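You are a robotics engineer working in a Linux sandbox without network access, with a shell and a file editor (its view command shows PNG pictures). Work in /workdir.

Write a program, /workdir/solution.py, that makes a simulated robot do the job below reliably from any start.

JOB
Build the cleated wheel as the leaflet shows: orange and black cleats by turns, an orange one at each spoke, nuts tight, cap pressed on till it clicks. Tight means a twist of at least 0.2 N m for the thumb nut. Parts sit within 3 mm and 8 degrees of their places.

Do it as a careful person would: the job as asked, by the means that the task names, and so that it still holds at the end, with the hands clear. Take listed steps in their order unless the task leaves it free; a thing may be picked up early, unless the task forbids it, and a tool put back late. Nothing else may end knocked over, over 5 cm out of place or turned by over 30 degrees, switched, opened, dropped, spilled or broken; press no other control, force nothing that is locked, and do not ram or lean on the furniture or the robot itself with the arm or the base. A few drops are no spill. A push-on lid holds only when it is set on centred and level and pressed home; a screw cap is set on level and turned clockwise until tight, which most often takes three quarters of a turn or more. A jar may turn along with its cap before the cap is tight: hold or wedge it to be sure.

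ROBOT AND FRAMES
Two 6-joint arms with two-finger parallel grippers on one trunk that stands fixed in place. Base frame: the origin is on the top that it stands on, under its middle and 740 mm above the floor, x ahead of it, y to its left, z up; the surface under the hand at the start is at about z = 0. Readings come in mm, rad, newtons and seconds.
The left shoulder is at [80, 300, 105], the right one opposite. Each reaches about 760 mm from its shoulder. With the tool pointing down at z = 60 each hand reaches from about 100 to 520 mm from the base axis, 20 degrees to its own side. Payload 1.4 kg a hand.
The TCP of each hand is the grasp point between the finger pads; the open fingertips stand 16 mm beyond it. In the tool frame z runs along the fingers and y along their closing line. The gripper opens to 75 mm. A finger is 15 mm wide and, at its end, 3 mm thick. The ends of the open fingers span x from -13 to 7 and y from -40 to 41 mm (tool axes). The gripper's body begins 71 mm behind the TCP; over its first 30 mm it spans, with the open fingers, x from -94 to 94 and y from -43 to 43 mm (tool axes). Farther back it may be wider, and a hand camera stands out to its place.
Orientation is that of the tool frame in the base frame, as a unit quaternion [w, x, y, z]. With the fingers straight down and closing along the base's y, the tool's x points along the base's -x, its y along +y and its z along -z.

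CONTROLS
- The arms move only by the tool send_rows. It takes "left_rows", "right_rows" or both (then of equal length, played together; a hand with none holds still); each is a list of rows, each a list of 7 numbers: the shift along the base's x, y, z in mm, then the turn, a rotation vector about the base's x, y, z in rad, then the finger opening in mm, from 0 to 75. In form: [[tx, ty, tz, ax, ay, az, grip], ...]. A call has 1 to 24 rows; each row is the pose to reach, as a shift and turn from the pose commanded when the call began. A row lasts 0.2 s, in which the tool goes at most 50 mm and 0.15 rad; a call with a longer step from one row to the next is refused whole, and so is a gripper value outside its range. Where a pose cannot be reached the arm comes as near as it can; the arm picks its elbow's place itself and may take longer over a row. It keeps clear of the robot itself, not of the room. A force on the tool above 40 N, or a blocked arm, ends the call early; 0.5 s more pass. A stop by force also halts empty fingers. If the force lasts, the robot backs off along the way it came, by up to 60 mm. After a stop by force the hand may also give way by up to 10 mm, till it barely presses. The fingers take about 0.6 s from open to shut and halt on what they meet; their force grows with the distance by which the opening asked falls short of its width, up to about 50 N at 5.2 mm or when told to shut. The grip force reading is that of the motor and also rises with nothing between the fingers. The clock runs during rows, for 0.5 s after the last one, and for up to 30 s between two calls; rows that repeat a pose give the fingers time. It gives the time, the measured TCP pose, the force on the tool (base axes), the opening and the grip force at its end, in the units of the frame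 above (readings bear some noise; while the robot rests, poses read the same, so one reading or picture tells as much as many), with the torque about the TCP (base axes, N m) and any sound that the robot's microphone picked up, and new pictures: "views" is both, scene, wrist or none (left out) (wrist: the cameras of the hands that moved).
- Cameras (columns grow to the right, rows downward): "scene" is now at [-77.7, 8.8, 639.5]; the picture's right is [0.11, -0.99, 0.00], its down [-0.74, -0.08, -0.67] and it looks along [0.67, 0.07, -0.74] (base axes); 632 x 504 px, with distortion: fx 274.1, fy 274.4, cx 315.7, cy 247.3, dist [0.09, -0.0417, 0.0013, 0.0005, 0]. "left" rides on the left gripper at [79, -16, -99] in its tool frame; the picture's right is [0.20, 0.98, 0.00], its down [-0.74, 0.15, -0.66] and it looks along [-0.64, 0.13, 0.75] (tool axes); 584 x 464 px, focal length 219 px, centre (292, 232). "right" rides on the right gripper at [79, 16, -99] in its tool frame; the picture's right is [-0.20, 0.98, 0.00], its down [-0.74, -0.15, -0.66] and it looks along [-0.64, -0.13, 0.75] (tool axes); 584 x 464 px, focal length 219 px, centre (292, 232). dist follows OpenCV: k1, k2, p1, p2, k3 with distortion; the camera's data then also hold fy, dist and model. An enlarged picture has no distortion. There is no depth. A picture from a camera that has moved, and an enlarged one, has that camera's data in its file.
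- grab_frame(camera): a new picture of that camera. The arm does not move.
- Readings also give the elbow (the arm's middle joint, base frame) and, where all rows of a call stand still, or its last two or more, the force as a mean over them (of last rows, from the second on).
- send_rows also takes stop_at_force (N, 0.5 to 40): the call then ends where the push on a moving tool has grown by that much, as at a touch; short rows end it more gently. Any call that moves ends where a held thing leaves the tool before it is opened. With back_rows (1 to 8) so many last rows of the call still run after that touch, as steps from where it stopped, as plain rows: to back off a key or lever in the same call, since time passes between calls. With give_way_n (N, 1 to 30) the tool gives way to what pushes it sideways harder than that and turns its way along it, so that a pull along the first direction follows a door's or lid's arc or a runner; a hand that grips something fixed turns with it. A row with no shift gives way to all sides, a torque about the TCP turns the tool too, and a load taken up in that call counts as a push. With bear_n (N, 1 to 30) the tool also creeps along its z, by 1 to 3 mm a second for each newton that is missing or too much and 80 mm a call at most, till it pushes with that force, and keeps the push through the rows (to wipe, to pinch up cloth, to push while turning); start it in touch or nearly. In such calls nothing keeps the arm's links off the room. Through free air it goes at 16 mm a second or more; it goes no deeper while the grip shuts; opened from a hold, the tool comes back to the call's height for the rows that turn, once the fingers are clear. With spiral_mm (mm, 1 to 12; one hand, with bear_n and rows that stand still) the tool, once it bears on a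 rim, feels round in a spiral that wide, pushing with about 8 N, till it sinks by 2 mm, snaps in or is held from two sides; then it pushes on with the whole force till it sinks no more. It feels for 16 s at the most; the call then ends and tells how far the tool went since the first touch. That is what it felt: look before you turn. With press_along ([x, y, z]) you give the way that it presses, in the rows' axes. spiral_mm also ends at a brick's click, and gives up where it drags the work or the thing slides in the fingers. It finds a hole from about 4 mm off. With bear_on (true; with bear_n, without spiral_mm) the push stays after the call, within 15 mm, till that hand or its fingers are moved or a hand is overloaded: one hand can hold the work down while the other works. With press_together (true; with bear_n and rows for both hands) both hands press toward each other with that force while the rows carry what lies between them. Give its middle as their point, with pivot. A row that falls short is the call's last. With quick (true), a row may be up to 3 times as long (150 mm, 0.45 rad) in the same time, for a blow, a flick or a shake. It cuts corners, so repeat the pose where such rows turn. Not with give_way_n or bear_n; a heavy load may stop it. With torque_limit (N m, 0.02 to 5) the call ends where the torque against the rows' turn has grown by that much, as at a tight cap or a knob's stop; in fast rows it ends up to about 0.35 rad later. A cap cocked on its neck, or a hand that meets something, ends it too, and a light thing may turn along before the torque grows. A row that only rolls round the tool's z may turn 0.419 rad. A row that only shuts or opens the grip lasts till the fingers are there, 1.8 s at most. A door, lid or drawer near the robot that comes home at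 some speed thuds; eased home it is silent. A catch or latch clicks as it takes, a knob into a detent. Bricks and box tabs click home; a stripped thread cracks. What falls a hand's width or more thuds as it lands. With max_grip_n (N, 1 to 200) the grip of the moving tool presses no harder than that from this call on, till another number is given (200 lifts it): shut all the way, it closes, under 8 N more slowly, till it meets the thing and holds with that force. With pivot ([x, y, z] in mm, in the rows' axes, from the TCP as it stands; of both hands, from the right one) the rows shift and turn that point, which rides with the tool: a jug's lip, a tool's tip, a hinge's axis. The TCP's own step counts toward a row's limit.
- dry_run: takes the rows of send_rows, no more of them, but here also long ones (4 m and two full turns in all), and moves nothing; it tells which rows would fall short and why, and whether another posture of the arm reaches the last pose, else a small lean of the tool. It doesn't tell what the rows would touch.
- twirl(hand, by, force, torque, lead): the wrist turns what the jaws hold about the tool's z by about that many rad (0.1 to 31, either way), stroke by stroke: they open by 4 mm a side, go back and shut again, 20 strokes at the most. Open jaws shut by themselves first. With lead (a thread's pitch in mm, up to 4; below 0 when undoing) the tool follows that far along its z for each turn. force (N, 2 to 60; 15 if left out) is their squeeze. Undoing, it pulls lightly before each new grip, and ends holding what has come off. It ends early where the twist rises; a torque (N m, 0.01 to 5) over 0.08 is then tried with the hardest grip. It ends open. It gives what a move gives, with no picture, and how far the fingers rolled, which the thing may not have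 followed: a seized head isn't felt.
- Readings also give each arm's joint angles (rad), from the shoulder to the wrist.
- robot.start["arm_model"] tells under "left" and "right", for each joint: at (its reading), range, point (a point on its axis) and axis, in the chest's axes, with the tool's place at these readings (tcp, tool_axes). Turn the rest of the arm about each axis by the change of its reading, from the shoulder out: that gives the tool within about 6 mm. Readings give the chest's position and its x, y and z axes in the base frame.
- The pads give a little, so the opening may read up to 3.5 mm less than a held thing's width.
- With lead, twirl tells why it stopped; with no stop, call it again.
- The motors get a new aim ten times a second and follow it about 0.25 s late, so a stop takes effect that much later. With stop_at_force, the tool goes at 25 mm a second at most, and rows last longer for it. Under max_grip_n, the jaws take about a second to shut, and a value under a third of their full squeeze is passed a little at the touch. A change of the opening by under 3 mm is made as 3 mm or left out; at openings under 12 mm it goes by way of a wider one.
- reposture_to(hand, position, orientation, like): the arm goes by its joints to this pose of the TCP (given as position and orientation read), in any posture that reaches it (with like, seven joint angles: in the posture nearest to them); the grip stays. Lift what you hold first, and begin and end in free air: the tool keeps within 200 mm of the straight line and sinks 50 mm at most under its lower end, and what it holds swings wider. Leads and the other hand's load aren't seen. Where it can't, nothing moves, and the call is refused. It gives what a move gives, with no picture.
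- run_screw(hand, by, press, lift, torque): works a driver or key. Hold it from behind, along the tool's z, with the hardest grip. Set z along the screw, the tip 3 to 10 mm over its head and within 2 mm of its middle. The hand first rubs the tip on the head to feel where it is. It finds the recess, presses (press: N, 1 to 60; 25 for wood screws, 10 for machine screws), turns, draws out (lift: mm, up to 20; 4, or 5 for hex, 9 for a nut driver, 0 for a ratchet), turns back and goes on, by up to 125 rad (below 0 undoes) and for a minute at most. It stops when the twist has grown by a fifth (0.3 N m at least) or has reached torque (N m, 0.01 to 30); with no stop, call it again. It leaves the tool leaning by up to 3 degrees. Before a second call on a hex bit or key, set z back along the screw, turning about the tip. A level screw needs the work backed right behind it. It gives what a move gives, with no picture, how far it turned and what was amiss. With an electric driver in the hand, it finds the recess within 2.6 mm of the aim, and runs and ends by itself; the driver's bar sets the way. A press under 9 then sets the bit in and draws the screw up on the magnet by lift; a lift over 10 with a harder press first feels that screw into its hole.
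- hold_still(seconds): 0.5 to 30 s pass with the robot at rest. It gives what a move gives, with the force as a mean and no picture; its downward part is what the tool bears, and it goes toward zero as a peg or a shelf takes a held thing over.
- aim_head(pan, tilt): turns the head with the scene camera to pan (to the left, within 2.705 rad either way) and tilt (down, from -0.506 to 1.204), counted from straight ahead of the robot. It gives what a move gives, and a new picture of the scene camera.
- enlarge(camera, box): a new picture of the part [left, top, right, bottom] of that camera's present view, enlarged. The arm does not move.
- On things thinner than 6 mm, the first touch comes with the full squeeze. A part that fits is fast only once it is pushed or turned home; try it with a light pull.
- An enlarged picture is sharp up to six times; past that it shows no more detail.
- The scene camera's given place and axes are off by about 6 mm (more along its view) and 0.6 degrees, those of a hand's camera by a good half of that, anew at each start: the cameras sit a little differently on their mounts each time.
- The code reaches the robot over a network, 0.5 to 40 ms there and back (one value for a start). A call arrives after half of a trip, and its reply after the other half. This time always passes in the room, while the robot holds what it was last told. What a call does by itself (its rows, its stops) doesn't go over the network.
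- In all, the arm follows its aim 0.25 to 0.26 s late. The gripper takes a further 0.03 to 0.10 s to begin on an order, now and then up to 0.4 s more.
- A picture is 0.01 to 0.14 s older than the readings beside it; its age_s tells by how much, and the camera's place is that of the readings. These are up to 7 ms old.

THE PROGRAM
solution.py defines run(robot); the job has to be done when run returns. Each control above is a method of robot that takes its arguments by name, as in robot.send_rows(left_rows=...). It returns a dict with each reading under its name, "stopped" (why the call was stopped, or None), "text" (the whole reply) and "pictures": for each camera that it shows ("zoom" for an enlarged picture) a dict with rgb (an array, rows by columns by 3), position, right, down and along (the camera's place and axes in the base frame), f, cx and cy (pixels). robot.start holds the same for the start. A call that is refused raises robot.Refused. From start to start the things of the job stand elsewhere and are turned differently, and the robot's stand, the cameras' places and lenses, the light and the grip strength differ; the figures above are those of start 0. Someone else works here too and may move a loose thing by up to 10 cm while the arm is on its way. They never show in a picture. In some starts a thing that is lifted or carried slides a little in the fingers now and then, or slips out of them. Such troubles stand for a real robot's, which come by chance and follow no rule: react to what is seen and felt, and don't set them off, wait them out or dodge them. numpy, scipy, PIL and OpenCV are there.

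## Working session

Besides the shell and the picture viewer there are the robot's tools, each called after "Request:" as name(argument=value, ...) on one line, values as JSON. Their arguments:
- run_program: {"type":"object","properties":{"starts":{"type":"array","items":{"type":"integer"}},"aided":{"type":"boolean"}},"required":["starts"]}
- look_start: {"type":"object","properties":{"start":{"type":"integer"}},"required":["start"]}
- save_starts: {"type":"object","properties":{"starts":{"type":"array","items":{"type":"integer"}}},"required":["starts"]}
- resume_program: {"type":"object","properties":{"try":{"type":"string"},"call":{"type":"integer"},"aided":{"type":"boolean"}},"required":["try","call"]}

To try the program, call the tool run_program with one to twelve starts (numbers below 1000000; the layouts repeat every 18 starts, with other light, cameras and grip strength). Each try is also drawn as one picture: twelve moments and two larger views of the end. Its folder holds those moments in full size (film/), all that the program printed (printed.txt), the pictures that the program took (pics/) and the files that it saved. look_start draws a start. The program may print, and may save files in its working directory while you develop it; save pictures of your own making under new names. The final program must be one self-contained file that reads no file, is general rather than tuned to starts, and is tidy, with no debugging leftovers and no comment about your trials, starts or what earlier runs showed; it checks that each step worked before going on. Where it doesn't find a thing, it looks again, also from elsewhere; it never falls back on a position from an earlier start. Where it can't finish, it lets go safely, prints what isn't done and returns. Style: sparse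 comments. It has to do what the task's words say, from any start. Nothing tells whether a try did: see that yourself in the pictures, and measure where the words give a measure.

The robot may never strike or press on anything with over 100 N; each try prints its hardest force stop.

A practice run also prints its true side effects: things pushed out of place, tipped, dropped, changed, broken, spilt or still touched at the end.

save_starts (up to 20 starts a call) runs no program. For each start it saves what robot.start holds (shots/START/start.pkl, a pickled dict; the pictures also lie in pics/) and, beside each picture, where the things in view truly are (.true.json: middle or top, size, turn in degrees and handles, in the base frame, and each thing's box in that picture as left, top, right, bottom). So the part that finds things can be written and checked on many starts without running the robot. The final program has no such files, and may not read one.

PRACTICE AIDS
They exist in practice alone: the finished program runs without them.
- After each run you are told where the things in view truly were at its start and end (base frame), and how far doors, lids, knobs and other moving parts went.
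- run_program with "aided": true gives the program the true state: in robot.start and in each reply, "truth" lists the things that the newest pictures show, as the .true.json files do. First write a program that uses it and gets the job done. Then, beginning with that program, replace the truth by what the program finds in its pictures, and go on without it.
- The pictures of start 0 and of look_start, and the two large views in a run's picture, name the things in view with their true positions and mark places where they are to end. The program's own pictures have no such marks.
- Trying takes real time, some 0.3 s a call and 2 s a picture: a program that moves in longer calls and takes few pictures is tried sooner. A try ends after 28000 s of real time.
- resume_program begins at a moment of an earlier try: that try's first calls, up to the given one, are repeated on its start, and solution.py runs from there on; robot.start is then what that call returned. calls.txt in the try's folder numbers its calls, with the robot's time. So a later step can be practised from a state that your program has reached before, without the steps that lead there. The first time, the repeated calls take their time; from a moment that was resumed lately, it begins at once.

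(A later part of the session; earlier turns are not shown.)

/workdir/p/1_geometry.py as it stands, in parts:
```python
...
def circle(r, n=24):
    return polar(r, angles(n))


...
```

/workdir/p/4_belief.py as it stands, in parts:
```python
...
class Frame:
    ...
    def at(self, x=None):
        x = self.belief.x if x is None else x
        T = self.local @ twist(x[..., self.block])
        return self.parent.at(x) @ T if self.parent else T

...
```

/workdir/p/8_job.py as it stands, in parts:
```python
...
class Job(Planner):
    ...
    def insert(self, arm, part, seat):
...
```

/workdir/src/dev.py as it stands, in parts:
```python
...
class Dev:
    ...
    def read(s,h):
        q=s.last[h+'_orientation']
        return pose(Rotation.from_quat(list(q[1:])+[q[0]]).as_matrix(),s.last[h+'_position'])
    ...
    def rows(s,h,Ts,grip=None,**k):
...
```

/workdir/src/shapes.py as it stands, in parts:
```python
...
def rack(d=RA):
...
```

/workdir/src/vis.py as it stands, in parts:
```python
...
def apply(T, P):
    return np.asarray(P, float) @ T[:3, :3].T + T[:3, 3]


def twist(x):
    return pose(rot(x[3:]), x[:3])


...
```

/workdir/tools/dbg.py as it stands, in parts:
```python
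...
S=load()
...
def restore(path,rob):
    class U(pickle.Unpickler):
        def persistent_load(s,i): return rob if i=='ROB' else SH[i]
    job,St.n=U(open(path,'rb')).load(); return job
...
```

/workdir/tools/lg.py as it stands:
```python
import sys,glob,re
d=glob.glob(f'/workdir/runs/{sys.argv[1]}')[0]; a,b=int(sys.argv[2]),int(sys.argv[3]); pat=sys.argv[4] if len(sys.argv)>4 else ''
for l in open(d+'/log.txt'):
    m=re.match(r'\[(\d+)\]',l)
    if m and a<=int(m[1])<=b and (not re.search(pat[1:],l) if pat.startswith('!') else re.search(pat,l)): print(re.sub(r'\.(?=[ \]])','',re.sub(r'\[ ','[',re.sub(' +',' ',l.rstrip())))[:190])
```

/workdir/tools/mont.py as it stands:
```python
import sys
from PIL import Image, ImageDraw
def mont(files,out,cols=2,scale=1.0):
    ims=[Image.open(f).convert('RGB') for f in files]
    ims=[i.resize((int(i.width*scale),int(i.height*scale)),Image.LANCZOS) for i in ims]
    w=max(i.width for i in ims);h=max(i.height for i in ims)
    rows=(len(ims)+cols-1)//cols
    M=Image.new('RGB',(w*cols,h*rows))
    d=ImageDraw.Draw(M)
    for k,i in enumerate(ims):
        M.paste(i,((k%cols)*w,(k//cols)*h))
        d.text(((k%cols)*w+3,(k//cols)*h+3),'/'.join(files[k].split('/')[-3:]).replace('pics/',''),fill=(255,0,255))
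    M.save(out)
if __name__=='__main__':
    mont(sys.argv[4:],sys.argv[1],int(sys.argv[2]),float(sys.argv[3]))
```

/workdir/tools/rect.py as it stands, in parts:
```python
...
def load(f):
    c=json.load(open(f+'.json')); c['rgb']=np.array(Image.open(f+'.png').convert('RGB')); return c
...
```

View /workdir/tmp/a.png

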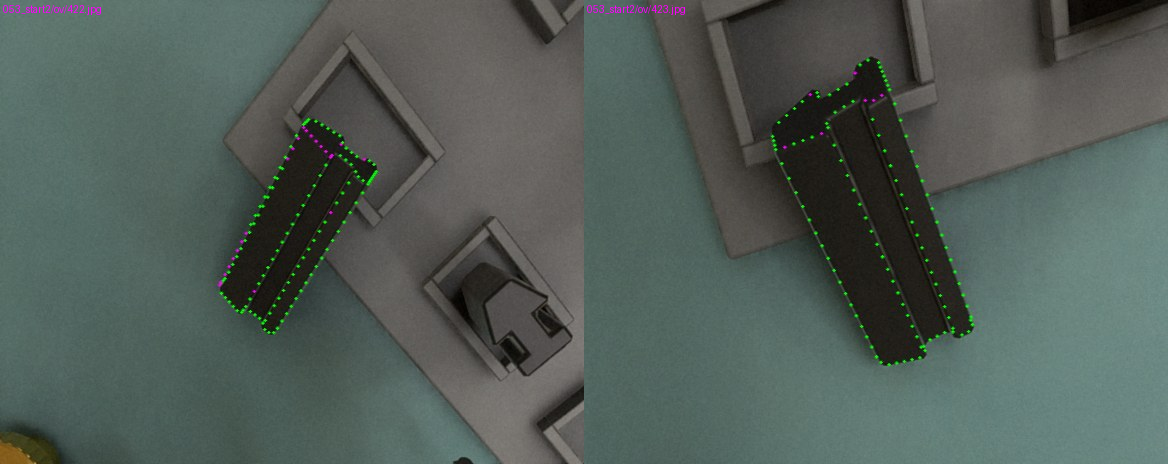

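```bash
cd /workdir && cat p/3_vision.py | sed -n 95,181p; sed -n 1,46p p/4_belief.py; cat > tmp/t1.py <<'E'
import sys,pickle; sys.path.insert(0,'/workdir/tools')
import dbg
from dbg import S,np,cv2
job=dbg.restore('runs/053_start2/ck/421.pkl',None)
M=pickle.load(open('runs/053_start2/m.pkl','rb'))
for m in M[-2:]:
    T=m['cam']@m['T']@S.twist(m['x']); print(m['k'],m['cam'][:3,3],m['cam'][:3,2],S.apply(m['cam']@m['T'],S.BLACK.middle),S.apply(T,S.BLACK.middle),T[:3,2],T[:3,0])
    im=cv2.imread(f"runs/053_start2/ov/{m['k']}.jpg")
    P=S.apply(np.linalg.inv(m['cam'])@job.rack.at(),S.RACK.edges[:,:3])
    for p in P[:,:2]/P[:,2:]*m['f']+m['c']: cv2.circle(im,tuple(int(v) for v in p),2,(0,0,255),-1)
    cv2.imwrite(f"tmp/r{m['k']}.png",im)
print(job.rack.at())
E
python3 tmp/t1.py && python3 tools/mont.py tmp/a.png 2 1 tmp/r422.png tmp/r423.png
```

```text
        """How well the edges lie on the picture's, within about blur pixels, at each of many poses."""
        edges = edges[::len(edges) // 200 + 1].astype('f4')
        scale = int(2 ** np.clip(np.round(np.log2(blur)), 1, 4))
        scores = []
        for T in np.array_split(poses.astype('f4'), len(poses) // 500 + 1):
            R = T[:, :3, :3].swapaxes(1, 2)
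            P = edges[:, :3] @ R + T[:, None, :3, 3]
            n = normals(P, edges[:, 3:6] @ R)
            k = np.round(np.arctan2(n[..., 1], n[..., 0]) * 8 / np.pi).astype(int) % 8
            uv = (np.clip(self.pixel(P) + scale / 2, 0, self.size - 1) / scale).astype(int)
            scores.append((self.edge_maps(scale)[k, uv[..., 1], uv[..., 0]] * self.shows(P)).mean(1))
        return np.concatenate(scores)

    def fit(self, edges, T, x, prior, widths):
        """Changes x till the edges at T @ twist(x) lie on the picture's, searching ever narrower widths in mm.

        prior is the information on x about zero. Gives x, the picture's information on it and each edge's support.
        """
        x = np.array(x, float)
        for width in widths:
            near = T @ twist(x + 1e-5 * np.eye(7, 6, -1))
            P = apply(near, edges[:, :3])
            uv, n = self.pixel(P), normals(P[0], edges[:, 3:6] @ near[0, :3, :3].T)
            J = ((uv[1:] - uv[0]) * n).sum(2).T / 1e-5
            sigma = max(width * self.f / max(np.median(P[0, :, 2]), 30), 0.8)
            offset, strength = self.steps(uv[0], n, edges[:, 6], 2.5 * sigma)
            first = x
            for _ in range(4):
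                gap = offset - (J @ (x - first))[:, None]
                w = strength * np.exp(-0.5 * (gap / sigma) ** 2)
                support = w.max(1)
                w = w * w / np.maximum(support[:, None], 1e-9)
                w /= (w.sum(1, keepdims=True) + 0.25) * sigma ** 2 * (1 + len(edges) / 60)
                info = J.T @ (w.sum(1)[:, None] * J)
                x = x + solve(info + prior, J.T @ (w * gap).sum(1) - prior @ x)
        return x, info, support


def normals(P, D):
    """Picture normals of edges given in camera axes, pointing to their left."""
    along = unit(D[..., :2] * P[..., 2:] - P[..., :2] * D[..., 2:])
    return np.stack([along[..., 1], -along[..., 0]], -1)


def overhead(view, camera, mask, z):
    """A mask of the picture as it falls on the level plane at height z."""
    uv = view.pixel(apply(inv(camera), (GRID + z * Z).reshape(-1, 3))).reshape(*GRID.shape[:2], 2)
    return cv2.remap(mask.astype('f4'), np.clip(uv, -9, 9999).astype('f4'), None, cv2.INTER_LINEAR)


def spots(view, camera, colours, yaws, open_view, count):
    """The poses on the table at which the picture is most like a pattern of colours, best first."""
    masks = [np.where(open_view, view.mask(colour), 0.7 * colour.startswith(('not', 'table'))) for colour, _, _ in colours]
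    layers = [overhead(view, camera, mask, z) for mask, (_, z, _) in zip(masks, colours)]
    best, best_yaw = np.zeros((2, *GRID.shape[:2]))
    for yaw in yaws:
        score = 1
        for layer, (_, _, points) in zip(layers, colours):
            cells = np.round(turned(points, yaw) / GRID_STEP).astype(int)
            half = abs(cells).max()
            kernel = np.zeros((2 * half + 1, 2 * half + 1), 'f4')
            np.add.at(kernel, tuple((cells + half).T), 1 / len(cells))
            score = score * cv2.filter2D(layer, -1, kernel, borderType=cv2.BORDER_CONSTANT)
        best_yaw[score > best] = yaw
        best = np.maximum(best, score)
    found = []
    while len(found) < count and best.max() > 0.2:
        i = cheapest(-best)
        found.append(shift(GRID[i]) @ turn(Z, best_yaw[i]))
        best[norm(GRID - GRID[i], axis=2) < 20 + norm(colours[0][2], axis=1).max()] = 0
    return found


def climb(shape, poses, silhouettes, freedom):
    """Shifts and turns each pose till the shape lies within the silhouettes, given as view, camera and mask."""
    maps = [sum(cv2.GaussianBlur(mask.astype('f4'), (0, 0), sigma) for sigma in (1, 4, 16)) / 3 for _, _, mask in silhouettes]
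    body, poses = shape.body - shape.middle, poses.reshape(-1, 4, 4) @ shift(shape.middle)
    for size in np.geomspace(14, 0.6, 36):
        steps = RANDOM.normal(0, size * np.repeat([1, 0.7 / shape.reach], 3) * freedom, (len(poses), 8, 6))
        steps[:, 0] = 0
        trials = pose(rot(steps[..., 3:]) @ poses[:, None, :3, :3], poses[:, None, :3, 3] + steps[..., :3])
        score = 0
        for (view, camera, _), soft in zip(silhouettes, maps):
            uv = view.pixel(apply(inv(camera) @ trials, body)).reshape(-1, len(body), 2)
            score = score + cv2.remap(soft, np.clip(uv, -9, 9999).astype('f4'), None, cv2.INTER_LINEAR).mean(1).reshape(-1, 8)
        poses = trials[np.arange(len(poses)), score.argmax(1)]
    return poses[np.argsort(-score.max(1))] @ shift(-shape.middle)
# ---------------------------------------------------------------- what is believed

def covariance(sigma):
    """sigma holds a deviation for each axis, or independent deviations as rows."""
    rows = np.diag(sigma) if np.ndim(sigma) == 1 else sigma
    return rows.T @ rows


class Belief:
    """The state and covariance of the Kalman filter. Poses are functions of the state."""

    def __init__(self):
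        self.x, self.P = np.zeros(0), np.zeros((0, 0))

    def add(self, sigma):
        block = slice(len(self.x), len(self.x) + len(sigma))
        self.x, self.P = np.pad(self.x, (0, len(sigma))), np.pad(self.P, (0, len(sigma)))
        self.blur(block, sigma)
        return block

    def blur(self, block, sigma):
        self.P[block, block] += covariance(sigma)

    def fade(self, block, keep, sigma):
        self.x[block] *= keep
        self.P[block] *= keep
        self.P[:, block] *= keep
        self.blur(block, np.sqrt(1 - keep ** 2) * np.array(sigma))

    def slope(self, function):
        T = function(self.x + 1e-5 * np.eye(len(self.x) + 1, len(self.x), -1))
        return T[0], untwist(inv(T[0]) @ T[1:]).T / 1e-5

    def spread(self, function):
        T, J = self.slope(function)
        return T, J @ self.P @ J.T

    def update(self, function, measured, noise, extra=0):
        before = self.x
        for _ in range(3):
            T, J = self.slope(function)
            gain = solve(J @ self.P @ J.T + noise, J @ self.P).T
            self.x = before + gain @ (untwist(inv(T) @ measured) + extra + J @ (self.x - before))
        rest = np.eye(len(before)) - gain @ J
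        self.P = rest @ self.P @ rest.T + gain @ noise @ gain.T

422 [ 358.41 -319.79  203.86] [ 0.42  0.29 -0.86] [[ 379.43 -330.74   10.27]] [[ 380.17 -330.26   10.9 ]] [-0.91 -0.24  0.34] [ 0.27 -0.96  0.03]
423 [ 342.36 -331.94  181.95] [ 0.65 -0.14 -0.74] [[ 380.02 -330.48    8.  ]] [[ 380.06 -329.92    8.39]] [-0.91 -0.25  0.33] [ 0.26 -0.97  0.01]
[[   0.08    1.     -0.    298.62]
 [  -1.      0.08   -0.   -263.42]
 [  -0.      0.      1.     -0.11]
 [   0.      0.      0.      1.  ]]
```

View /workdir/tmp/a.png

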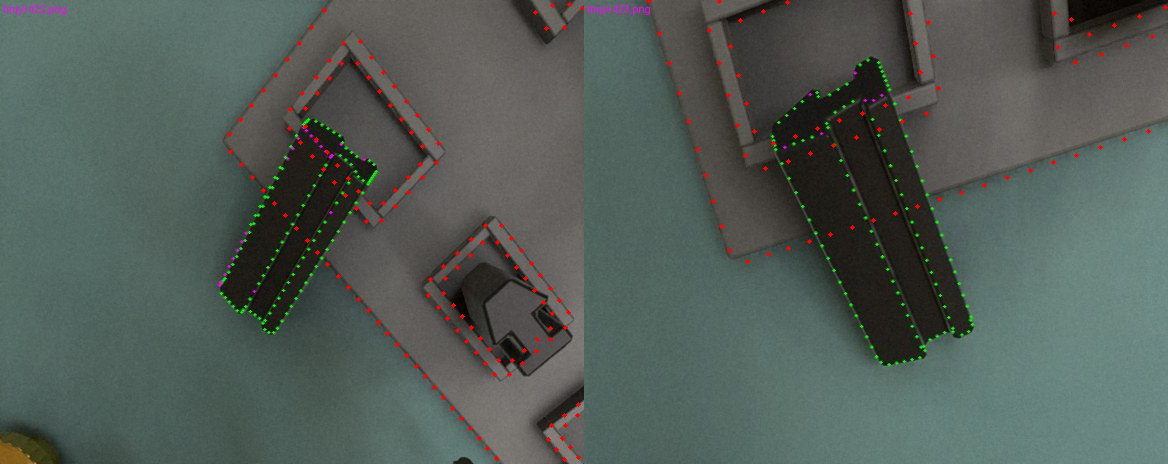

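```bash
cd /workdir && python3 tools/lg.py 053_start9 486 760 'PLAN|PECK|RIM|TROUBLE|SETDOWN|SEATED|grip' | cut -c1-110; python3 tools/lg.py 053_start9 495 530 '!match' | cut -c1-150
```

```text
[486] SEATED [-0.15 0.69 0.6 -0.02 0.23 25.21]
[492] PLAN black cleat 2.15 right 17 10.0 [0 0 50]
[502] grip right (0,) 17.7 54.2
[525] PECK [0.84 0.45 41.54 12.32 8.75 2.83]
[531] PECK [0.12 1.43 41.5 20.26 7.6 -2.55]
[537] PECK [0.53 0.36 41.36 16.56 4.14 3.55]
[562] PECK [0.25 1 41.26 19.49 13.04 0.25]
[568] PECK [-0.73 0.26 41.04 18.62 9.36 0.44]
[574] PECK [1.07 0.14 40.98 18.44 8 -0.31]
[586] PECK [-0.52 1.05 40.79 11.91 11.75 2.34]
[602] PECK [0.07 -1.88 40.93 10.46 5.62 1.37]
[604] TROUBLE the black cleat does not go in
[605] grip right (0,) 17.7 54.0
[638] PECK [0.59 1.29 40.58 9.69 10.96 -3.64]
[644] PECK [-0.39 -0.58 40.64 13.11 12.53 14.77]
[653] PECK [-0.38 -0.03 40.53 14.27 11.87 2.71]
[666] PECK [0.42 1.42 40.78 17.3 4.22 0.43]
[677] PECK [-1.79 0.04 40.5 10.65 10.49 2.92]
[686] PECK [-0.08 -1.25 40.44 0.84 5.29 5.19]
[692] PECK [-0.33 2.18 40.7 19.08 9.05 -0.68]
[702] PECK [0.06 -1.79 40.5 12.61 11.52 0.74]
[704] TROUBLE the black cleat does not go in
[705] grip right (0,) 17.7 53.9
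[706] SETDOWN [[0.5, 0.87, 0.0, 119.25], [-0.87, 0.5, 0.0, -3.77], [0.0, 0.0, 1.0, 0.0]]
[713] grip right (np.float64(28.7),) 28.5 0.1
[717] PLAN black cleat 2.08 right 10 10.0 [0 0 50]
[725] grip right (0,) 12.6 54.0
[745] PECK [0.48 0.07 32.8 -6.73 -12.11 -1.34]
[749] grip right (np.float64(23.6),) 23.4 0.1
[753] SEATED [-0.44 0.2 1.31 -1.06 -0.02 2.01]
[756] PLAN black cleat 1.38 right 2 0.0 [0 0 50]
[495] move right 1 [264 -528 101] err [-0.1 -0.9 -4.4] [-3 19 -5 2 -1 1] F [-0.2 -1.2 0.3]
[498] move right 3 [265 -527 71] err [-0.7 0.7 1.6] [2 -3 -3 8 5 3] F [1.1 -1.8 1.2]
[500] move right 3 [265 -527 51] err [-1 0.1 0.7] [-2 -6 5 -2 -0 1] F [0.4 0 -0.7]
[502] grip right (0,) 17.7 54.2
[503] move right 6 [264 -527 111] err [2.3 1.2 0.4] [8 1 -3 -1 1 8] F [0.3 -0.8 -1.2]
[506] move right 2 [163 -351 146] err [1.9 0.9 -1.4] [14 3 5 -7 3 13] F [0.1 0.1 0.4]
[508] miss [-2.06 2.06 60.51 -38.71 -3.19 -42.35]
[509] move right 1 [161 -348 138] err [0 0.6 0.9] [2 -6 -1 1 -3 -4] F [-0.1 -0.6 0 ]
[511] miss [-0.48 0.78 53.73 4.91 6.32 -2.36]
[512] move right 1 [161 -347 136] err [1 0.4 -0.3] [7 4 -1 -1 2 9] F [0 -0.6 1.5]
[514] miss [-1.01 0.5 50.35 -1.27 -0.72 -3.47]
[524] miss [-0.42 -0.28 48.95 -28.43 15.14 -20.67]
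[525] move right 2 [160 -347 120] err [-1.2 -0.5 7.4] [-9 -13 -25 21 -3 -11] F [-1.1 -0.1 8.7]
[525] PECK [0.84 0.45 41.54 12.32 8.75 2.83]
[527] miss [0.25 0.76 42.97 20.44 14.83 3.46]
[528] move right 1 [160 -347 135] err [0.9 -0.4 0.8] [-0 7 -6 1 -1 -0] F [-0.1 0.6 -0.6]
[530] miss [-0.4 0.55 50.12 -11.07 -5.59 -0.99]
```

```bash
cd /workdir && python3 tools/lg.py 053_start13 483 700 'PLAN|PECK|RIM|TROUBLE|SETDOWN|SEATED|grip' | cut -c1-90;  python3 tools/lg.py 053_start13 948 1350 'PLAN|PECK|RIM|TROUBLE|SETDOWN|SEATED|grip' | cut -c1-90; python3 tools/lg.py 053_start13 1040 1095 'miss|move|PECK|RIM' | cut -c1-130
```

```text
[483] SEATED [0.09 0.12 0.85 -1.11 1.03 3.93]
[489] PLAN black cleat 3.13 right 16 0.0 [0 0 50]
[499] grip right (0,) 17.6 53.1
[512] PECK [0.31 0.45 41.9 13.24 5.05 -0.46]
[518] PECK [-0.56 -0.32 41.53 12.09 10.34 1.45]
[527] PECK [0.09 -1.35 41.3 14.93 7.47 2.31]
[536] PECK [-0.53 0.29 41.29 12.56 12.71 1.52]
[547] PECK [-0.78 -0.21 40.73 2.94 -2.45 -2.8 ]
[558] PECK [0.13 -0.75 40.75 8.46 12.67 -0.87]
[568] PECK [-0.04 2.04 40.76 14.9 3.64 -3.8 ]
[577] PECK [-0.21 -1.04 40.84 12.92 6.54 4.24]
[579] TROUBLE the black cleat does not go in
[580] grip right (0,) 17.6 53.1
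[592] PECK [-0.59 0.86 40.95 13.59 7.61 -2.35]
[598] PECK [-0.88 0.24 40.47 18.68 13.65 -7.66]
[608] PECK [-0.45 -0.35 40.7 16.62 12.68 3.29]
[617] PECK [-0.99 0.63 40.57 14.27 12.16 5.12]
[623] PECK [-0.5 -0.62 40.75 15.41 6.98 -7.95]
[633] PECK [0.43 -0.31 40.93 20.3 14.63 2.11]
[639] PECK [-0.16 1.92 40.6 15.79 2.83 2.5 ]
[648] PECK [-0.55 -1.6 40.71 12.82 8.22 -3.75]
[650] TROUBLE the black cleat does not go in
[651] grip right (0,) 17.6 53.0
[652] SETDOWN [[-0.0, 1.0, 0.0, 172.0], [-1.0, -0.0, 0.0, -50.5], [0.0, 0.0, 1.0, 0.0]]
[659] grip right (np.float64(28.6),) 28.6 0.0
[663] PLAN black cleat 1.77 right 10 10.0 [0 0 50]
[671] grip right (0,) 12.4 52.6
[686] PECK [0.6 0.76 33.98 4.41 0.43 1.28]
[691] grip right (np.float64(23.4),) 23.5 0.1
[695] SEATED [-0.84 0.01 0.47 -1.81 -0.81 3.39]
[698] PLAN black cleat 1.07 right 2 0.0 [0 0 50]
[952] PLAN black cleat 12.69 right 132 110.0 [0 0 50]
[960] grip right (0,) 17.8 52.9
[962] SETDOWN [[-0.0, 0.0, -1.0, 266.5], [-1.0, 0.1, 0.0, -50.55], [0.1, 1.0, 0.0, 6.97]]
[970] grip right (np.float64(28.8),) 28.6 0.1
[976] PLAN black cleat 5.06 left 71 54.0 [0 0 50]
[993] grip left (0,) 17.8 53.1
[1050] PECK [-0.64 -5.14 45.94 -29.61 2.37 0.3 ]
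[1052] RIM [-0.35 -6.35 46.2 -29.9 2.04 5.14]
[1089] PECK [-1.16 -4.49 45.76 -30.79 0.97 2.96]
[1091] RIM [0.06 -5.33 46.11 -27.3 6.18 10.37]
[1106] PECK [-0.89 -2.86 37.54 -8.67 -1.03 7.37]
[1155] PECK [-0.93 -0.49 46.46 -21.42 -0.42 -9.46]
[1203] PECK [-1.47 -4.14 46.07 -26.49 -2.69 0.31]
[1205] RIM [-0.7 -5.77 46.25 -35.85 -3.6 -2.04]
[1230] PECK [-1.32 -4.07 48.02 -26.75 1.63 -3.89]
[1232] RIM [-1.76 -7.42 47.36 -39.01 7.17 -8.01]
[1257] PECK [-1.62 -2.61 48.04 -30.68 7.05 -4.75]
[1259] RIM [-1.92 -5.36 47.27 -36.03 11.77 -7.7 ]
[1286] PECK [-2.07 -5.04 47.7 -26.2 2.92 -3.05]
[1288] RIM [-1.88 -7.09 47.32 -30.66 10.06 -0.45]
[1288] TROUBLE the black cleat does not go in
[1289] grip left (0,) 17.6 53.2
[1290] SETDOWN [[0.86, -0.09, -0.5, 391.06], [-0.5, 0.05, -0.87, 228.21], [0.1, 1.0, 0.0, 
[1298] grip left (np.float64(28.6),) 28.6 0.0
[1304] PLAN black cleat 5.08 left 71 54.0 [0 0 50]
[1320] grip left (0,) 18.1 53.1
[1340] PECK [-0.19 0.57 33.7 2.06 1.32 1.54]
[1344] grip left (np.float64(28.8),) 28.9 0.1
[1348] SEATED [-0.54 0.02 -0.21 -0.01 -1.53 0.15]
[1040] miss [0.27 -2.47 46.64 -33.28 7.41 -0.11]
[1041] move left 1 [287 -274 127] err [1 -1.4 1.6] [1 -3 10 -21 6 -3] F [-0.5 1.6 -0.3]
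[1050] move left 2 [287 -274 110] err [1.5 -3.6 11.5] [0 -7 -12 -10 2 -1] F [-0.9 2.9 0.2]
[1050] PECK [-0.64 -5.14 45.94 -29.61 2.37 0.3 ]
[1052] miss [-0.22 -5.02 46.72 -33.66 0.72 6.18]
[1052] RIM [-0.35 -6.35 46.2 -29.9 2.04 5.14]
[1053] move left 1 [286 -273 127] err [2.6 -1.7 -0.8] [-4 6 -0 -14 -3 -2] F [0.5 -0.2 -0.6]
[1055] miss [1.46 -2.6 49.59 -6.15 -2.9 -4.57]
[1056] move left 1 [286 -274 127] err [0.7 -0.9 -1.4] [1 0 10 -18 5 -3] F [0.6 -1.5 0.4]
[1066] miss [0.54 -0.03 46.34 -4.15 -3.25 1.28]
[1067] move left 1 [286 -274 127] err [-0.2 -1 -1.2] [-0 1 6 -12 -4 3] F [-0.8 0.4 -0.5]
[1077] miss [-0.4 -0.91 45.35 -13.42 10.14 0.88]
[1078] move left 1 [286 -274 127] err [-0.6 -1.3 2.3] [4 -4 6 -13 9 1] F [-0.7 2.4 -0.5]
[1088] miss [0.17 -0.91 48.25 -9.93 8.18 3.06]
[1089] move left 2 [286 -274 110] err [0.6 -3.3 11.3] [3 -10 -5 -15 7 0] F [0.1 0 0.4]
[1089] PECK [-1.16 -4.49 45.76 -30.79 0.97 2.96]
[1091] miss [0.16 -4.53 46.46 -29.2 5.11 11.16]
[1091] RIM [0.06 -5.33 46.11 -27.3 6.18 10.37]
[1092] move left 1 [285 -274 127] err [1.6 -1 -0.1] [-2 3 0 -9 -1 1] F [-0.5 0.7 -0.1]
[1094] miss [-0.16 -2.29 50.76 -1.68 2.93 -3.46]
[1095] move left 1 [286 -273 127] err [0.6 -2 0.7] [-1 2 0 -13 -3 2] F [1 -0.6 0 ]
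```

```bash
cd /workdir && python3 tools/lg.py 053_start9 514 531 'match' | cut -c1-130
```

```text
[514] match#370 right black cleat sup 0.65 col 0.99 n 135 chi 0.3 [0 1.8 -2.2 -0.7 0 -1.7]
[514] match#371 right black cleat loose sup 0.66 col 0.99 n 135 chi 0.2 [0 1.8 -2.2 -1.4 0.4 -4.1]
[523] match#372 right stand sup 0.59 col 1.00 n 374 chi 1.1 [0 0.5 0.5 0.4 1.2 -2 ]
[523] match#373 right drum sup 0.80 col 1.00 n 525 chi 1.9 [-0.2 -0.4 -0 1 -0.7 1.5]
[524] match#374 right black cleat sup 0.65 col 0.99 n 135 chi 0.3 [-0 1.5 -1.8 0.7 0.7 -2.4]
[524] match#375 right black cleat loose sup 0.66 col 0.99 n 135 chi 0.2 [-0 1.5 -1.8 2.2 0.9 -5.4]
[526] match#376 right stand sup 0.59 col 1.00 n 369 chi 0.5 [-0.4 -1.1 -1.5 -9.7 8.1 -4.7]
[526] match#377 right drum sup 0.77 col 1.00 n 519 chi 2.4 [0 -0.4 -0.5 -1.8 -1.4 4 ]
[527] match#378 right black cleat sup 0.66 col 0.99 n 131 chi 0.2 [-0 1.2 -1.5 -1 0.7 -1.4]
[527] match#379 right black cleat loose sup 0.66 col 0.99 n 131 chi 0.2 [-0 1.3 -1.5 -2 1.2 -3.1]
[529] match#380 right stand sup 0.59 col 1.00 n 368 chi 0.5 [0.3 -0.2 0.2 -0.5 1.5 -2.5]
[529] match#381 right drum sup 0.79 col 1.00 n 530 chi 2.2 [-0 -0.5 -0.2 -0 -1.3 1 ]
[530] match#382 right black cleat sup 0.66 col 0.99 n 135 chi 0.2 [-0 1.1 -1.4 -1.1 0.9 -1.6]
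[530] match#383 right black cleat loose sup 0.65 col 0.99 n 135 chi 0.1 [-0 1.1 -1.4 -2.8 1.6 -3.6]
```

```bash
cd /workdir && cat > tmp/t2.py <<'E'
import sys,pickle,re,glob; import numpy as np
np.set_printoptions(precision=3,suppress=True,linewidth=200)
R=pickle.load(open('runs/053_start13/rows.pkl','rb'))
for r in R:
    if 996<r[0]<1095 or 1320<r[0]<1345: print(r[0],r[1],'goal',r[3][-1],'read',r[6][3].round(3),'aim',r[5][3].round(3),'sag',(r[7]*1e3).round(0),'err',((r[4]-r[3][-1])*1e3).round(0))
for f in sorted(glob.glob('runs/0[45]*/log.txt')):
    L=open(f).read().split('\n'); out=[]; name=''
    for i,l in enumerate(L):
        if 'PLAN' in l: name=l.split('PLAN ')[1][:3]
        if 'PECK' in l and name in('ora','bla'):
            z=float(l.split('PECK [')[1].replace(']','').split()[2])
            m=next((k for k in L[i:] if '] miss' in k),None)
            if z>36 and m: out.append(f"{z:.0f}/{float(m.split('miss [')[1].replace(']','').split()[2]):.0f}")
    if out: print(f[5:-8],*out)
E
python3 tmp/t2.py
```

```text
997 right goal [-0.7   -0.35   1.45   1.45   1.571  0.   ] read 1.445 aim 1.451 sag [ 1.  1. -3.  1. -1.  1.] err [11. -7.  3. -2. -3. 12.]
1000 left goal [1.196 0.743 1.036 0.375 1.646 0.069] read 0.411 aim 0.462 sag [ 9.  8. -4.  7.  8. 14.] err [ 10.  -4.  13. -22.   9.   9.]
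1003 left goal [1.198 0.74  1.085 0.325 1.642 0.066] read 0.364 aim 0.413 sag [ 8.  8. -6.  9.  6. 13.] err [  1.   2.   6. -21.   5.   3.]
1006 left goal [1.195 0.74  1.1   0.311 1.641 0.062] read 0.352 aim 0.41 sag [ 8.  8. -7. 12.  6. 12.] err [ -4.  -2.  19. -20.  -3.   3.]
1009 left goal [1.197 0.732 1.119 0.292 1.648 0.061] read 0.347 aim 0.391 sag [ 8.  8. -9. 14.  6. 12.] err [-1.  5.  3. -6.  8.  2.]
1030 left goal [1.195 0.729 1.126 0.286 1.644 0.061] read 0.32 aim 0.388 sag [ 8.  8. -9. 15.  5. 12.] err [  2.  -8.  14. -27.   6.  -1.]
1041 left goal [1.197 0.725 1.136 0.276 1.648 0.06 ] read 0.316 aim 0.38 sag [  8.   9. -11.  17.   4.  12.] err [  1.  -3.  10. -21.   6.  -3.]
1050 left goal [1.198 0.731 1.191 0.215 1.649 0.061] read 0.265 aim 0.321 sag [  8.   9. -12.  20.   4.  12.] err [  0.  -7. -12. -10.   2.  -1.]
1053 left goal [1.197 0.72  1.145 0.273 1.645 0.058] read 0.32 aim 0.378 sag [  8.   9. -12.  20.   4.  12.] err [ -4.   6.  -0. -14.  -3.  -2.]
1056 left goal [1.197 0.72  1.147 0.269 1.646 0.064] read 0.313 aim 0.375 sag [  8.   8. -12.  21.   4.  12.] err [  1.   0.  10. -18.   5.  -3.]
1067 left goal [1.197 0.719 1.147 0.268 1.647 0.063] read 0.318 aim 0.378 sag [  8.   8. -13.  23.   3.  13.] err [ -0.   1.   6. -12.  -4.   3.]
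1078 left goal [1.195 0.719 1.149 0.266 1.643 0.06 ] read 0.315 aim 0.377 sag [  8.   8. -14.  25.   4.  12.] err [  4.  -4.   6. -13.   9.   1.]
1089 left goal [1.197 0.723 1.211 0.197 1.646 0.057] read 0.244 aim 0.295 sag [  8.   9. -15.  26.   3.  12.] err [  3. -10.  -5. -15.   7.   0.]
1092 left goal [1.199 0.713 1.165 0.25  1.645 0.049] read 0.303 aim 0.361 sag [  8.   9. -15.  26.   3.  12.] err [-2.  3.  0. -9. -1.  1.]
1321 left goal [ 0.736  0.41   1.771  1.142  2.17  -1.436] read 1.235 aim 1.235 sag [10. -1. -0. 21.  7. 17.] err [ -5.  -1. -19.  23.  -0. -18.]
1324 right goal [-0.9   -0.35   1.45   1.45   1.571  0.   ] read 1.444 aim 1.45 sag [-2.  1. -3.  1. -2.  0.] err [-4. -4.  1. -2. -9.  6.]
1327 left goal [1.192 0.777 0.948 0.471 1.625 0.051] read 0.514 aim 0.57 sag [11. -1.  2. 19.  7. 19.] err [ 10. -21.  31. -16.  14.  16.]
1330 left goal [1.231 0.805 0.929 0.489 1.804 0.185] read 0.529 aim 0.601 sag [ 9.  1. -0. 21.  6. 17.] err [  8. -18.  24. -19.  14.   2.]
1334 left goal [1.221 0.804 0.937 0.484 1.751 0.149] read 0.529 aim 0.6 sag [ 8.  3. -3. 23.  4. 17.] err [  3. -12.  17. -12.   7.   1.]
1337 left goal [1.216 0.826 0.892 0.522 1.737 0.144] read 0.561 aim 0.644 sag [ 8.  5. -5. 25.  3. 16.] err [ -0. -10.  19. -18.  -1.  -0.]
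1340 left goal [1.215 0.815 0.979 0.441 1.734 0.141] read 0.5 aim 0.547 sag [ 8.  6. -7. 27.  3. 17.] err [ 0. -1.  1.  2.  0.  3.]
1341 left goal [1.216 0.816 1.033 0.386 1.734 0.141] read 0.44 aim 0.489 sag [ 8.  6. -7. 27.  3. 17.] err [ 1. -7.  5. -3.  2.  1.]
040_start11 36/20
040_start13 45/46 46/47
040_start5 45/45
041_start0 47/47 45/46
041_start3 36/20
041_start5 37/21
041_start6 41/42 41/41 41/41 41/41 41/41 41/41 45/46
042_start10 36/21
042_start2 45/46
042_start4 45/47
042_start5 37/28
042_start7 44/47
042_start8 44/48 47/47 46/46
053_start13 46/47 36/22 42/42 42/42 41/41 41/41 41/41 41/41 41/41 41/41 41/41 40/41 41/41 41/41 41/41 41/41 41/41 41/41 46/47 46/46 38/39 46/49 46/47 48/49 48/49 48/49
053_start17 45/48 44/47 45/46 46/46
053_start9 48/48 37/19 45/47 42/43 42/43 41/43 41/42 41/42 41/42 41/42 41/42 41/42 41/42 41/42 41/42 40/42 40/42 41/42 40/42
```

```bash
cd /workdir && grep -E 'PLAN|PECK|RIM|TROUBLE' runs/041_start6/log.txt | grep -B1 -A9 -m1 ' 41\.' | cut -c1-100; grep -h 'PLAN black\|PLAN orange' runs/04[12]*/log.txt runs/053*/log.txt | awk '{print $3,$7}' | sort | uniq -c | sort -k1nr | head -30 | tr '\n' ';'; grep -n "SEATED\|] miss" runs/053_start9/log.txt | sed -n 60,75p | cut -c1-90
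```

```text
[196] PLAN orange cleat 1.54 right 16 0.0
[242] PECK [ 1.01  0.56 41.39 -1.28 -9.72  1.86]
[250] PECK [-0.51  0.33 41.05 -4.39 -4.62 -0.85]
[264] PECK [ 0.07 -0.61 41.   -2.7  -8.96  1.57]
[276] PECK [ 0.45  1.21 40.62  0.97 -6.9  -0.33]
[292] PECK [ -0.51   0.35  40.67  -3.43 -13.8    2.45]
[300] PECK [  1.41   0.14  41.07  -1.13 -12.83  -2.65]
[308] PECK [ 0.11  2.32 34.3   1.73 -4.8  -0.97]
[316] PLAN orange cleat 1.45 right 1 10.0
[346] PECK [-0.31  0.81 33.94  6.68  0.56 -3.02]
[354] PLAN orange cleat 1.07 right 2 0.0
     34 black 3;     34 black 9;     34 orange 2;     31 orange 9;     24 black 2;     24 orange 3;      4 black 10;      4 orange 1;      4 orange 17;      3 orange 10;      2 black 18;      2 black 23;      2 black 71;      2 orange 16;      1 black 132;      1 black 16;      1 black 17;      1 black 35;      1 black 4;      1 orange 13;      1 orange 23;      1 orange 29;      1 orange 40;      1 orange 41;654:[539] miss [ 0.44  0.58 42.56 23.6   9.69  3.78]
660:[542] miss [  1.5    1.1   49.21 -10.89   0.08   0.28]
665:[552] miss [  0.43  -0.53  48.09 -37.38 -31.85  10.51]
671:[561] miss [ 0.68  0.99 51.13 11.12 -2.43 -1.68]
678:[564] miss [ 0.62  1.29 42.28 26.41 13.74  0.56]
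684:[567] miss [-1.54 -0.21 48.8  -6.72 -0.34  0.95]
691:[570] miss [-1.14  0.34 42.15 25.83 14.77 -0.15]
697:[573] miss [  0.89  -1.04  48.4  -16.11  -5.    -1.52]
704:[576] miss [ 0.09 -0.27 42.1  25.81 12.07  5.33]
710:[579] miss [ -0.75   0.61  49.82 -15.93  -2.3   -0.56]
715:[585] miss [ -0.67   0.76  48.92 -20.88 -15.35  -1.57]
722:[588] miss [-0.75  1.35 41.9  20.62 17.7   1.96]
728:[591] miss [-0.63 -2.49 49.83 -8.33 -7.46 -1.79]
733:[601] miss [ -0.3   -1.89  48.26 -32.13 -30.85   0.57]
740:[604] miss [ 0.59 -1.55 41.8  17.03  9.51 -0.92]
749:[610] miss [ -0.41  -1.32  64.6  -10.6    1.92   0.93]
```

```bash
cd /workdir && python3 tools/mont.py tmp/a.png 2 1 runs/053_start9/ov/377.jpg runs/053_start9/ov/378.jpg
```

```text
(no output)
```

View /workdir/tmp/a.png

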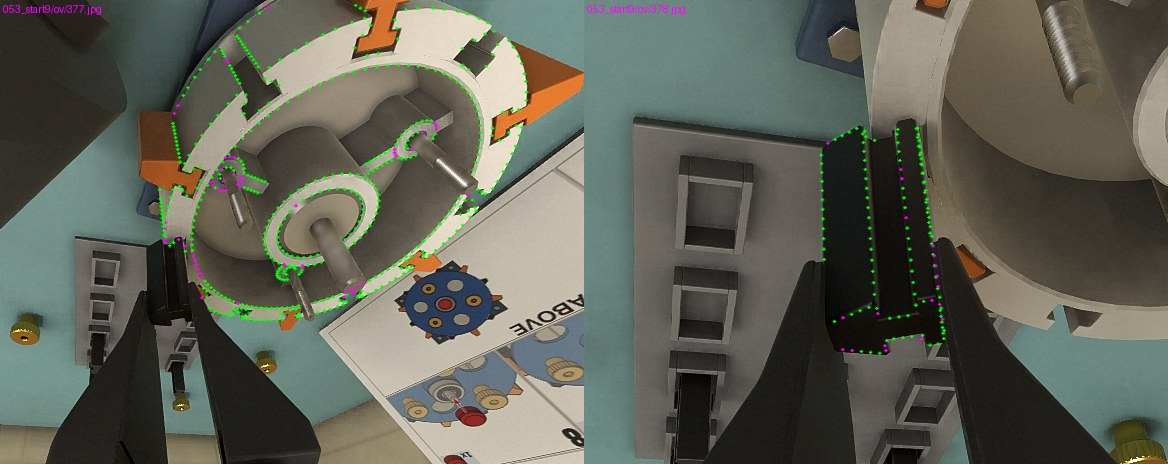

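```bash
cd /workdir && python3 tools/lg.py 053_start17 948 1200 'PLAN|PECK|RIM|TROUBLE|SETDOWN|SEATED|STROKE|send_rows|dry_run' | cut -c1-150 | uniq -f1 -c | head -70; python3 tools/lg.py 053_start17 965 1010 'move|grip' | cut -c1-130
```

```text
      1 [948] SEATED [-0.15 0.12 -0.06 0.03 -1.67 0.01]
      1 [949] dry_run ["right hand would fall short: row 24 (row 24: the arm would meet the robot's body; short by 10.0 mm and 0.105 rad; no clear posture rea
      1 [950] dry_run ["right hand would fall short: row 22, 23, 24 (row 22: the arm would meet the robot's body; short by 7.0 mm and 0.017 rad; no clear post
      1 [951] dry_run ["right hand would fall short: row 23, 24 (row 23: the arm would meet the robot's body; short by 20.0 mm and 0.07 rad; no clear posture 
      1 [952] dry_run ["right hand would fall short: row 24 (row 24: the arm would meet the robot's body; short by 13.0 mm and 0.14 rad; no clear posture reac
      1 [953] dry_run ["right hand would fall short: row 23, 24 (row 23: the arm would meet the robot's body; short by 11.0 mm and 0.105 rad; no clear posture
      1 [954] dry_run ["right hand would fall short: row 22, 24 (row 22: the arm would meet the robot's body; short by 3.0 mm and 0.017 rad; no clear posture 
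      1 [955] dry_run ["right hand would fall short: row 24 (row 24: the arm would meet the robot's body; short by 7.0 mm and 0.07 rad; no clear posture reach
      1 [956] dry_run ["right hand would fall short: row 24 (row 24: the arm would meet the robot's body; short by 12.0 mm and 0.035 rad; no clear posture rea
      1 [957] dry_run ["right hand would fall short: row 24 (row 24: the arm would meet the robot's body; short by 6.0 mm and 0.07 rad; no clear posture reach
      1 [958] dry_run ["right hand would fall short: row 22, 23, 24 (row 22: the arm would meet the robot's body; short by 3.0 mm and 0.035 rad; no clear post
      1 [959] dry_run ["right hand would fall short: row 24 (row 24: the arm would meet the robot's body; short by 7.0 mm and 0.017 rad; no clear posture reac
      1 [960] dry_run ["right hand would fall short: row 23, 24 (row 23: the arm would meet the robot's body; short by 3.0 mm and 0.035 rad; no clear posture 
      1 [961] dry_run ["right hand would fall short: row 23, 24 (row 23: the arm would meet the robot's body; short by 10.0 mm and 0.122 rad; no clear posture
      1 [962] dry_run ["right hand would fall short: row 24 (row 24: the arm would meet the robot's body; short by 10.0 mm and 0.017 rad; no clear posture rea
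      1 [963] dry_run ["right hand would fall short: row 24 (row 24: the arm would meet the robot's body; short by 5.0 mm and 0.052 rad; no clear posture reac
      1 [964] dry_run ["right hand would fall short: row 22, 23, 24 (row 22: the arm would meet the robot's body; short by 4.0 mm and 0.017 rad; no clear post
      1 [965] dry_run ["right hand would fall short: row 24 (row 24: the arm would meet the robot's body; short by 3.0 mm and 0.0 rad; no clear posture reache
      1 [968] PLAN thumb nut 2.65 right 29 17.0 [0 0 50]
      1 [969] dry_run ["right hand would fall short: row 24 (row 24: the arm would meet the robot's body; short by 8.0 mm and 0.0 rad; no clear posture reache
      1 [970] dry_run ["right hand would fall short: row 24 (row 24: the arm would meet the robot's body; short by 6.0 mm and 0.0 rad; no clear posture reache
      1 [971] dry_run ["right hand would fall short: row 24 (row 24: the arm would meet the robot's body; short by 3.0 mm and 0.017 rad; no clear posture reac
      1 [972] dry_run ["right hand would fall short: row 24 (row 24: the arm would meet the robot's body; short by 4.0 mm and 0.017 rad; no clear posture reac
      1 [978] send_rows ["right hand out of reach, approached as far as the arm can: row 3 (row 3: the arm would meet the robot's body; short by 6.0 mm and 0.
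      1 [979] TROUBLE the right arm stopped: out of reach
      1 [981] send_rows ["right hand out of reach, approached as far as the arm can: row 5 (row 5: the arm would meet the robot's body; short by 7.0 mm and 0.
      1 [982] TROUBLE the right arm stopped: out of reach
      1 [984] send_rows ["right hand out of reach, approached as far as the arm can: row 1 (row 1: the arm would meet the robot's body; short by 6.0 mm and 0.
      1 [985] TROUBLE the right arm stopped: out of reach
      2 [988] dry_run ["right hand would fall short: row 8, 9, 10, 11, 12, 13, 14, 15, 16, 17, 18, 19, 20, 21, 22, 23, 24 (row 8: the arm would meet the robot
      1 [990] dry_run ["right hand would fall short: row 6, 7, 8, 9, 10, 11, 12, 13, 14, 15, 16, 17, 18, 19, 20, 21, 22, 23, 24 (row 6: the arm would meet the
      1 [991] dry_run ["right hand would fall short: row 5, 6, 7, 8, 9, 10, 11, 12, 13, 14, 15, 16, 17, 18, 19, 20, 21, 22, 23, 24 (row 5: the arm would meet 
      2 [992] dry_run ["right hand would fall short: row 8, 9, 10, 11, 12, 13, 14, 15, 16, 17, 18, 19, 20, 21, 22, 23, 24 (row 8: the arm would meet the robot
      1 [994] dry_run ["right hand would fall short: row 9, 10, 11, 12, 13, 14, 15, 16, 17, 18, 19, 20, 21, 22, 23, 24 (row 9: the arm would meet the robot's 
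      1 [995] dry_run ["right hand would fall short: row 7, 8, 9, 10, 11, 12, 13, 14, 15, 16, 17, 18, 19, 20, 21, 22, 23, 24 (row 7: the arm would meet the ro
      1 [996] dry_run ["right hand would fall short: row 5, 6, 7, 8, 9, 10, 11, 12, 13, 14, 15, 16, 17, 18, 19, 20, 21, 22, 23, 24 (row 5: the arm would meet 
      1 [997] dry_run ["right hand would fall short: row 7, 8, 9, 10, 11, 12, 13, 14, 15, 16, 17, 18, 19, 20, 21, 22, 23, 24 (row 7: the arm would meet the ro
      1 [998] dry_run ["right hand would fall short: row 8, 9, 10, 11, 12, 13, 14, 15, 16, 17, 18, 19, 20, 21, 22, 23, 24 (row 8: the arm would meet the robot
      1 [999] dry_run ["right hand would fall short: row 6, 7, 8, 9, 10, 11, 12, 13, 14, 15, 16, 17, 18, 19, 20, 21, 22, 23, 24 (row 6: the arm would meet the
      1 [1000] dry_run ["right hand would fall short: row 9, 10, 11, 12, 13, 14, 15, 16, 17, 18, 19, 20, 21, 22, 23, 24 (row 9: the arm would meet the robot's
      1 [1001] dry_run ["right hand would fall short: row 7, 8, 9, 10, 11, 12, 13, 14, 15, 16, 17, 18, 19, 20, 21, 22, 23, 24 (row 7: the arm would meet the r
      1 [1002] dry_run ["right hand would fall short: row 6, 7, 8, 9, 10, 11, 12, 13, 14, 15, 16, 17, 18, 19, 20, 21, 22, 23, 24 (row 6: the arm would meet th
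      1 [1003] dry_run ["right hand would fall short: row 7, 8, 9, 10, 11, 12, 13, 14, 15, 16, 17, 18, 19, 20, 21, 22, 23, 24 (row 7: the arm would meet the r
      1 [1004] dry_run ["right hand would fall short: row 5, 6, 7, 8, 9, 10, 11, 12, 13, 14, 15, 16, 17, 18, 19, 20, 21, 22, 23, 24 (row 5: the arm would meet
      1 [1005] dry_run ["right hand would fall short: row 7, 8, 9, 10, 11, 12, 13, 14, 15, 16, 17, 18, 19, 20, 21, 22, 23, 24 (row 7: the arm would meet the r
      1 [1006] dry_run ["right hand would fall short: row 8, 9, 10, 11, 12, 13, 14, 15, 16, 17, 18, 19, 20, 21, 22, 23, 24 (row 8: the arm would meet the robo
      1 [1007] dry_run ["right hand would fall short: row 5, 7, 8, 9, 10, 11, 12, 13, 14, 15, 16, 17, 18, 19, 20, 21, 22, 23, 24 (row 5: the arm would meet th
      1 [1008] dry_run ["right hand would fall short: row 8, 9, 10, 11, 12, 13, 14, 15, 16, 17, 18, 19, 20, 21, 22, 23, 24 (row 8: the arm would meet the robo
      4 [1009] dry_run ["right hand would fall short: row 5, 6, 7, 8, 9, 10, 11, 12, 13, 14, 15, 16, 17, 18, 19, 20, 21, 22, 23, 24 (row 5: the arm would meet
      2 [1013] dry_run ["right hand would fall short: row 9, 10, 11, 12, 13, 14, 15, 16, 17, 18, 19, 20, 21, 22, 23, 24 (row 9: the arm would meet the robot's
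      1 [1015] dry_run ["right hand would fall short: row 11, 12, 13, 14, 15, 16, 17, 18, 19, 20, 21, 22, 23, 24 (row 11: the arm would meet the robot's body;
      3 [1016] dry_run ["right hand would fall short: row 4, 5, 6, 7, 8, 9, 10, 11, 12, 13, 14, 15, 16, 17, 18, 19, 20, 21, 22, 23, 24 (row 4: the arm would m
      1 [1019] dry_run ["right hand would fall short: row 6, 7, 8, 9, 10, 11, 12, 13, 14, 15, 16, 17, 18, 19, 20, 21, 22, 23, 24 (row 6: the arm would meet th
      1 [1020] dry_run ["right hand would fall short: row 5, 6, 7, 8, 9, 10, 11, 12, 13, 14, 15, 16, 17, 18, 19, 20, 21, 22, 23, 24 (row 5: the arm would meet
      1 [1021] dry_run ["right hand would fall short: row 4, 5, 6, 7, 8, 9, 10, 11, 12, 13, 14, 15, 16, 17, 18, 19, 20, 21, 22, 23, 24 (row 4: the arm would m
      1 [1022] dry_run ["right hand would fall short: row 5, 6, 7, 9, 10, 11, 12, 13, 14, 15, 16, 17, 18, 19, 20, 21, 22, 23, 24 (row 5: the arm would meet th
      1 [1023] dry_run ["right hand would fall short: row 8, 9, 10, 11, 12, 13, 14, 15, 16, 17, 18, 19, 20, 21, 22, 23, 24 (row 8: the arm would meet the robo
      1 [1024] dry_run ["right hand would fall short: row 5, 6, 7, 8, 9, 10, 11, 12, 13, 14, 15, 16, 17, 18, 19, 20, 21, 22, 23, 24 (row 5: the arm would meet
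      1 [1025] dry_run ["right hand would fall short: row 6, 7, 8, 9, 10, 11, 12, 13, 14, 15, 16, 17, 18, 19, 20, 21, 22, 23, 24 (row 6: the arm would meet th
      2 [1026] dry_run ["right hand would fall short: row 8, 9, 10, 11, 12, 13, 14, 15, 16, 17, 18, 19, 20, 21, 22, 23, 24 (row 8: the arm would meet the robo
      1 [1028] dry_run ["right hand would fall short: row 6, 7, 8, 9, 10, 11, 12, 13, 14, 15, 16, 17, 18, 19, 20, 21, 22, 23, 24 (row 6: the arm would meet th
      1 [1029] dry_run ["right hand would fall short: row 5, 6, 7, 8, 9, 10, 11, 12, 13, 14, 15, 16, 17, 18, 19, 20, 21, 22, 23, 24 (row 5: the arm would meet
      2 [1030] dry_run ["right hand would fall short: row 8, 9, 10, 11, 12, 13, 14, 15, 16, 17, 18, 19, 20, 21, 22, 23, 24 (row 8: the arm would meet the robo
      1 [1032] dry_run ["right hand would fall short: row 9, 10, 11, 12, 13, 14, 15, 16, 17, 18, 19, 20, 21, 22, 23, 24 (row 9: the arm would meet the robot's
      1 [1033] dry_run ["right hand would fall short: row 7, 8, 9, 10, 11, 12, 13, 14, 15, 16, 17, 18, 19, 20, 21, 22, 23, 24 (row 7: the arm would meet the r
      1 [1034] dry_run ["right hand would fall short: row 5, 6, 7, 8, 9, 10, 11, 12, 13, 14, 15, 16, 17, 18, 19, 20, 21, 22, 23, 24 (row 5: the arm would meet
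      1 [1035] dry_run ["right hand would fall short: row 7, 8, 9, 10, 11, 12, 13, 14, 15, 16, 17, 18, 19, 20, 21, 22, 23, 24 (row 7: the arm would meet the r
      1 [1036] dry_run ["right hand would fall short: row 8, 9, 10, 11, 12, 13, 14, 15, 16, 17, 18, 19, 20, 21, 22, 23, 24 (row 8: the arm would meet the robo
      1 [1037] dry_run ["right hand would fall short: row 6, 7, 8, 9, 10, 11, 12, 13, 14, 15, 16, 17, 18, 19, 20, 21, 22, 23, 24 (row 6: the arm would meet th
      1 [1038] dry_run ["right hand would fall short: row 9, 10, 11, 12, 13, 14, 15, 16, 17, 18, 19, 20, 21, 22, 23, 24 (row 9: the arm would meet the robot's
[976] move right 3 [156 -306 81] err [2.2 -1.7 0.7] [2 -0 -8 -4 2 -3] F [0 0 0.8]
[980] grip right (np.float64(50.8),) 50.8 0.0
[983] grip right (np.float64(60.8),) 60.8 0.0
[986] grip right (np.float64(70.8),) 70.8 0.1
[987] move right 5 [166 -306 151] err [-0.5 1.2 0.9] [7 -4 -3 4 0 0] F [0.3 0.4 0 ]
```

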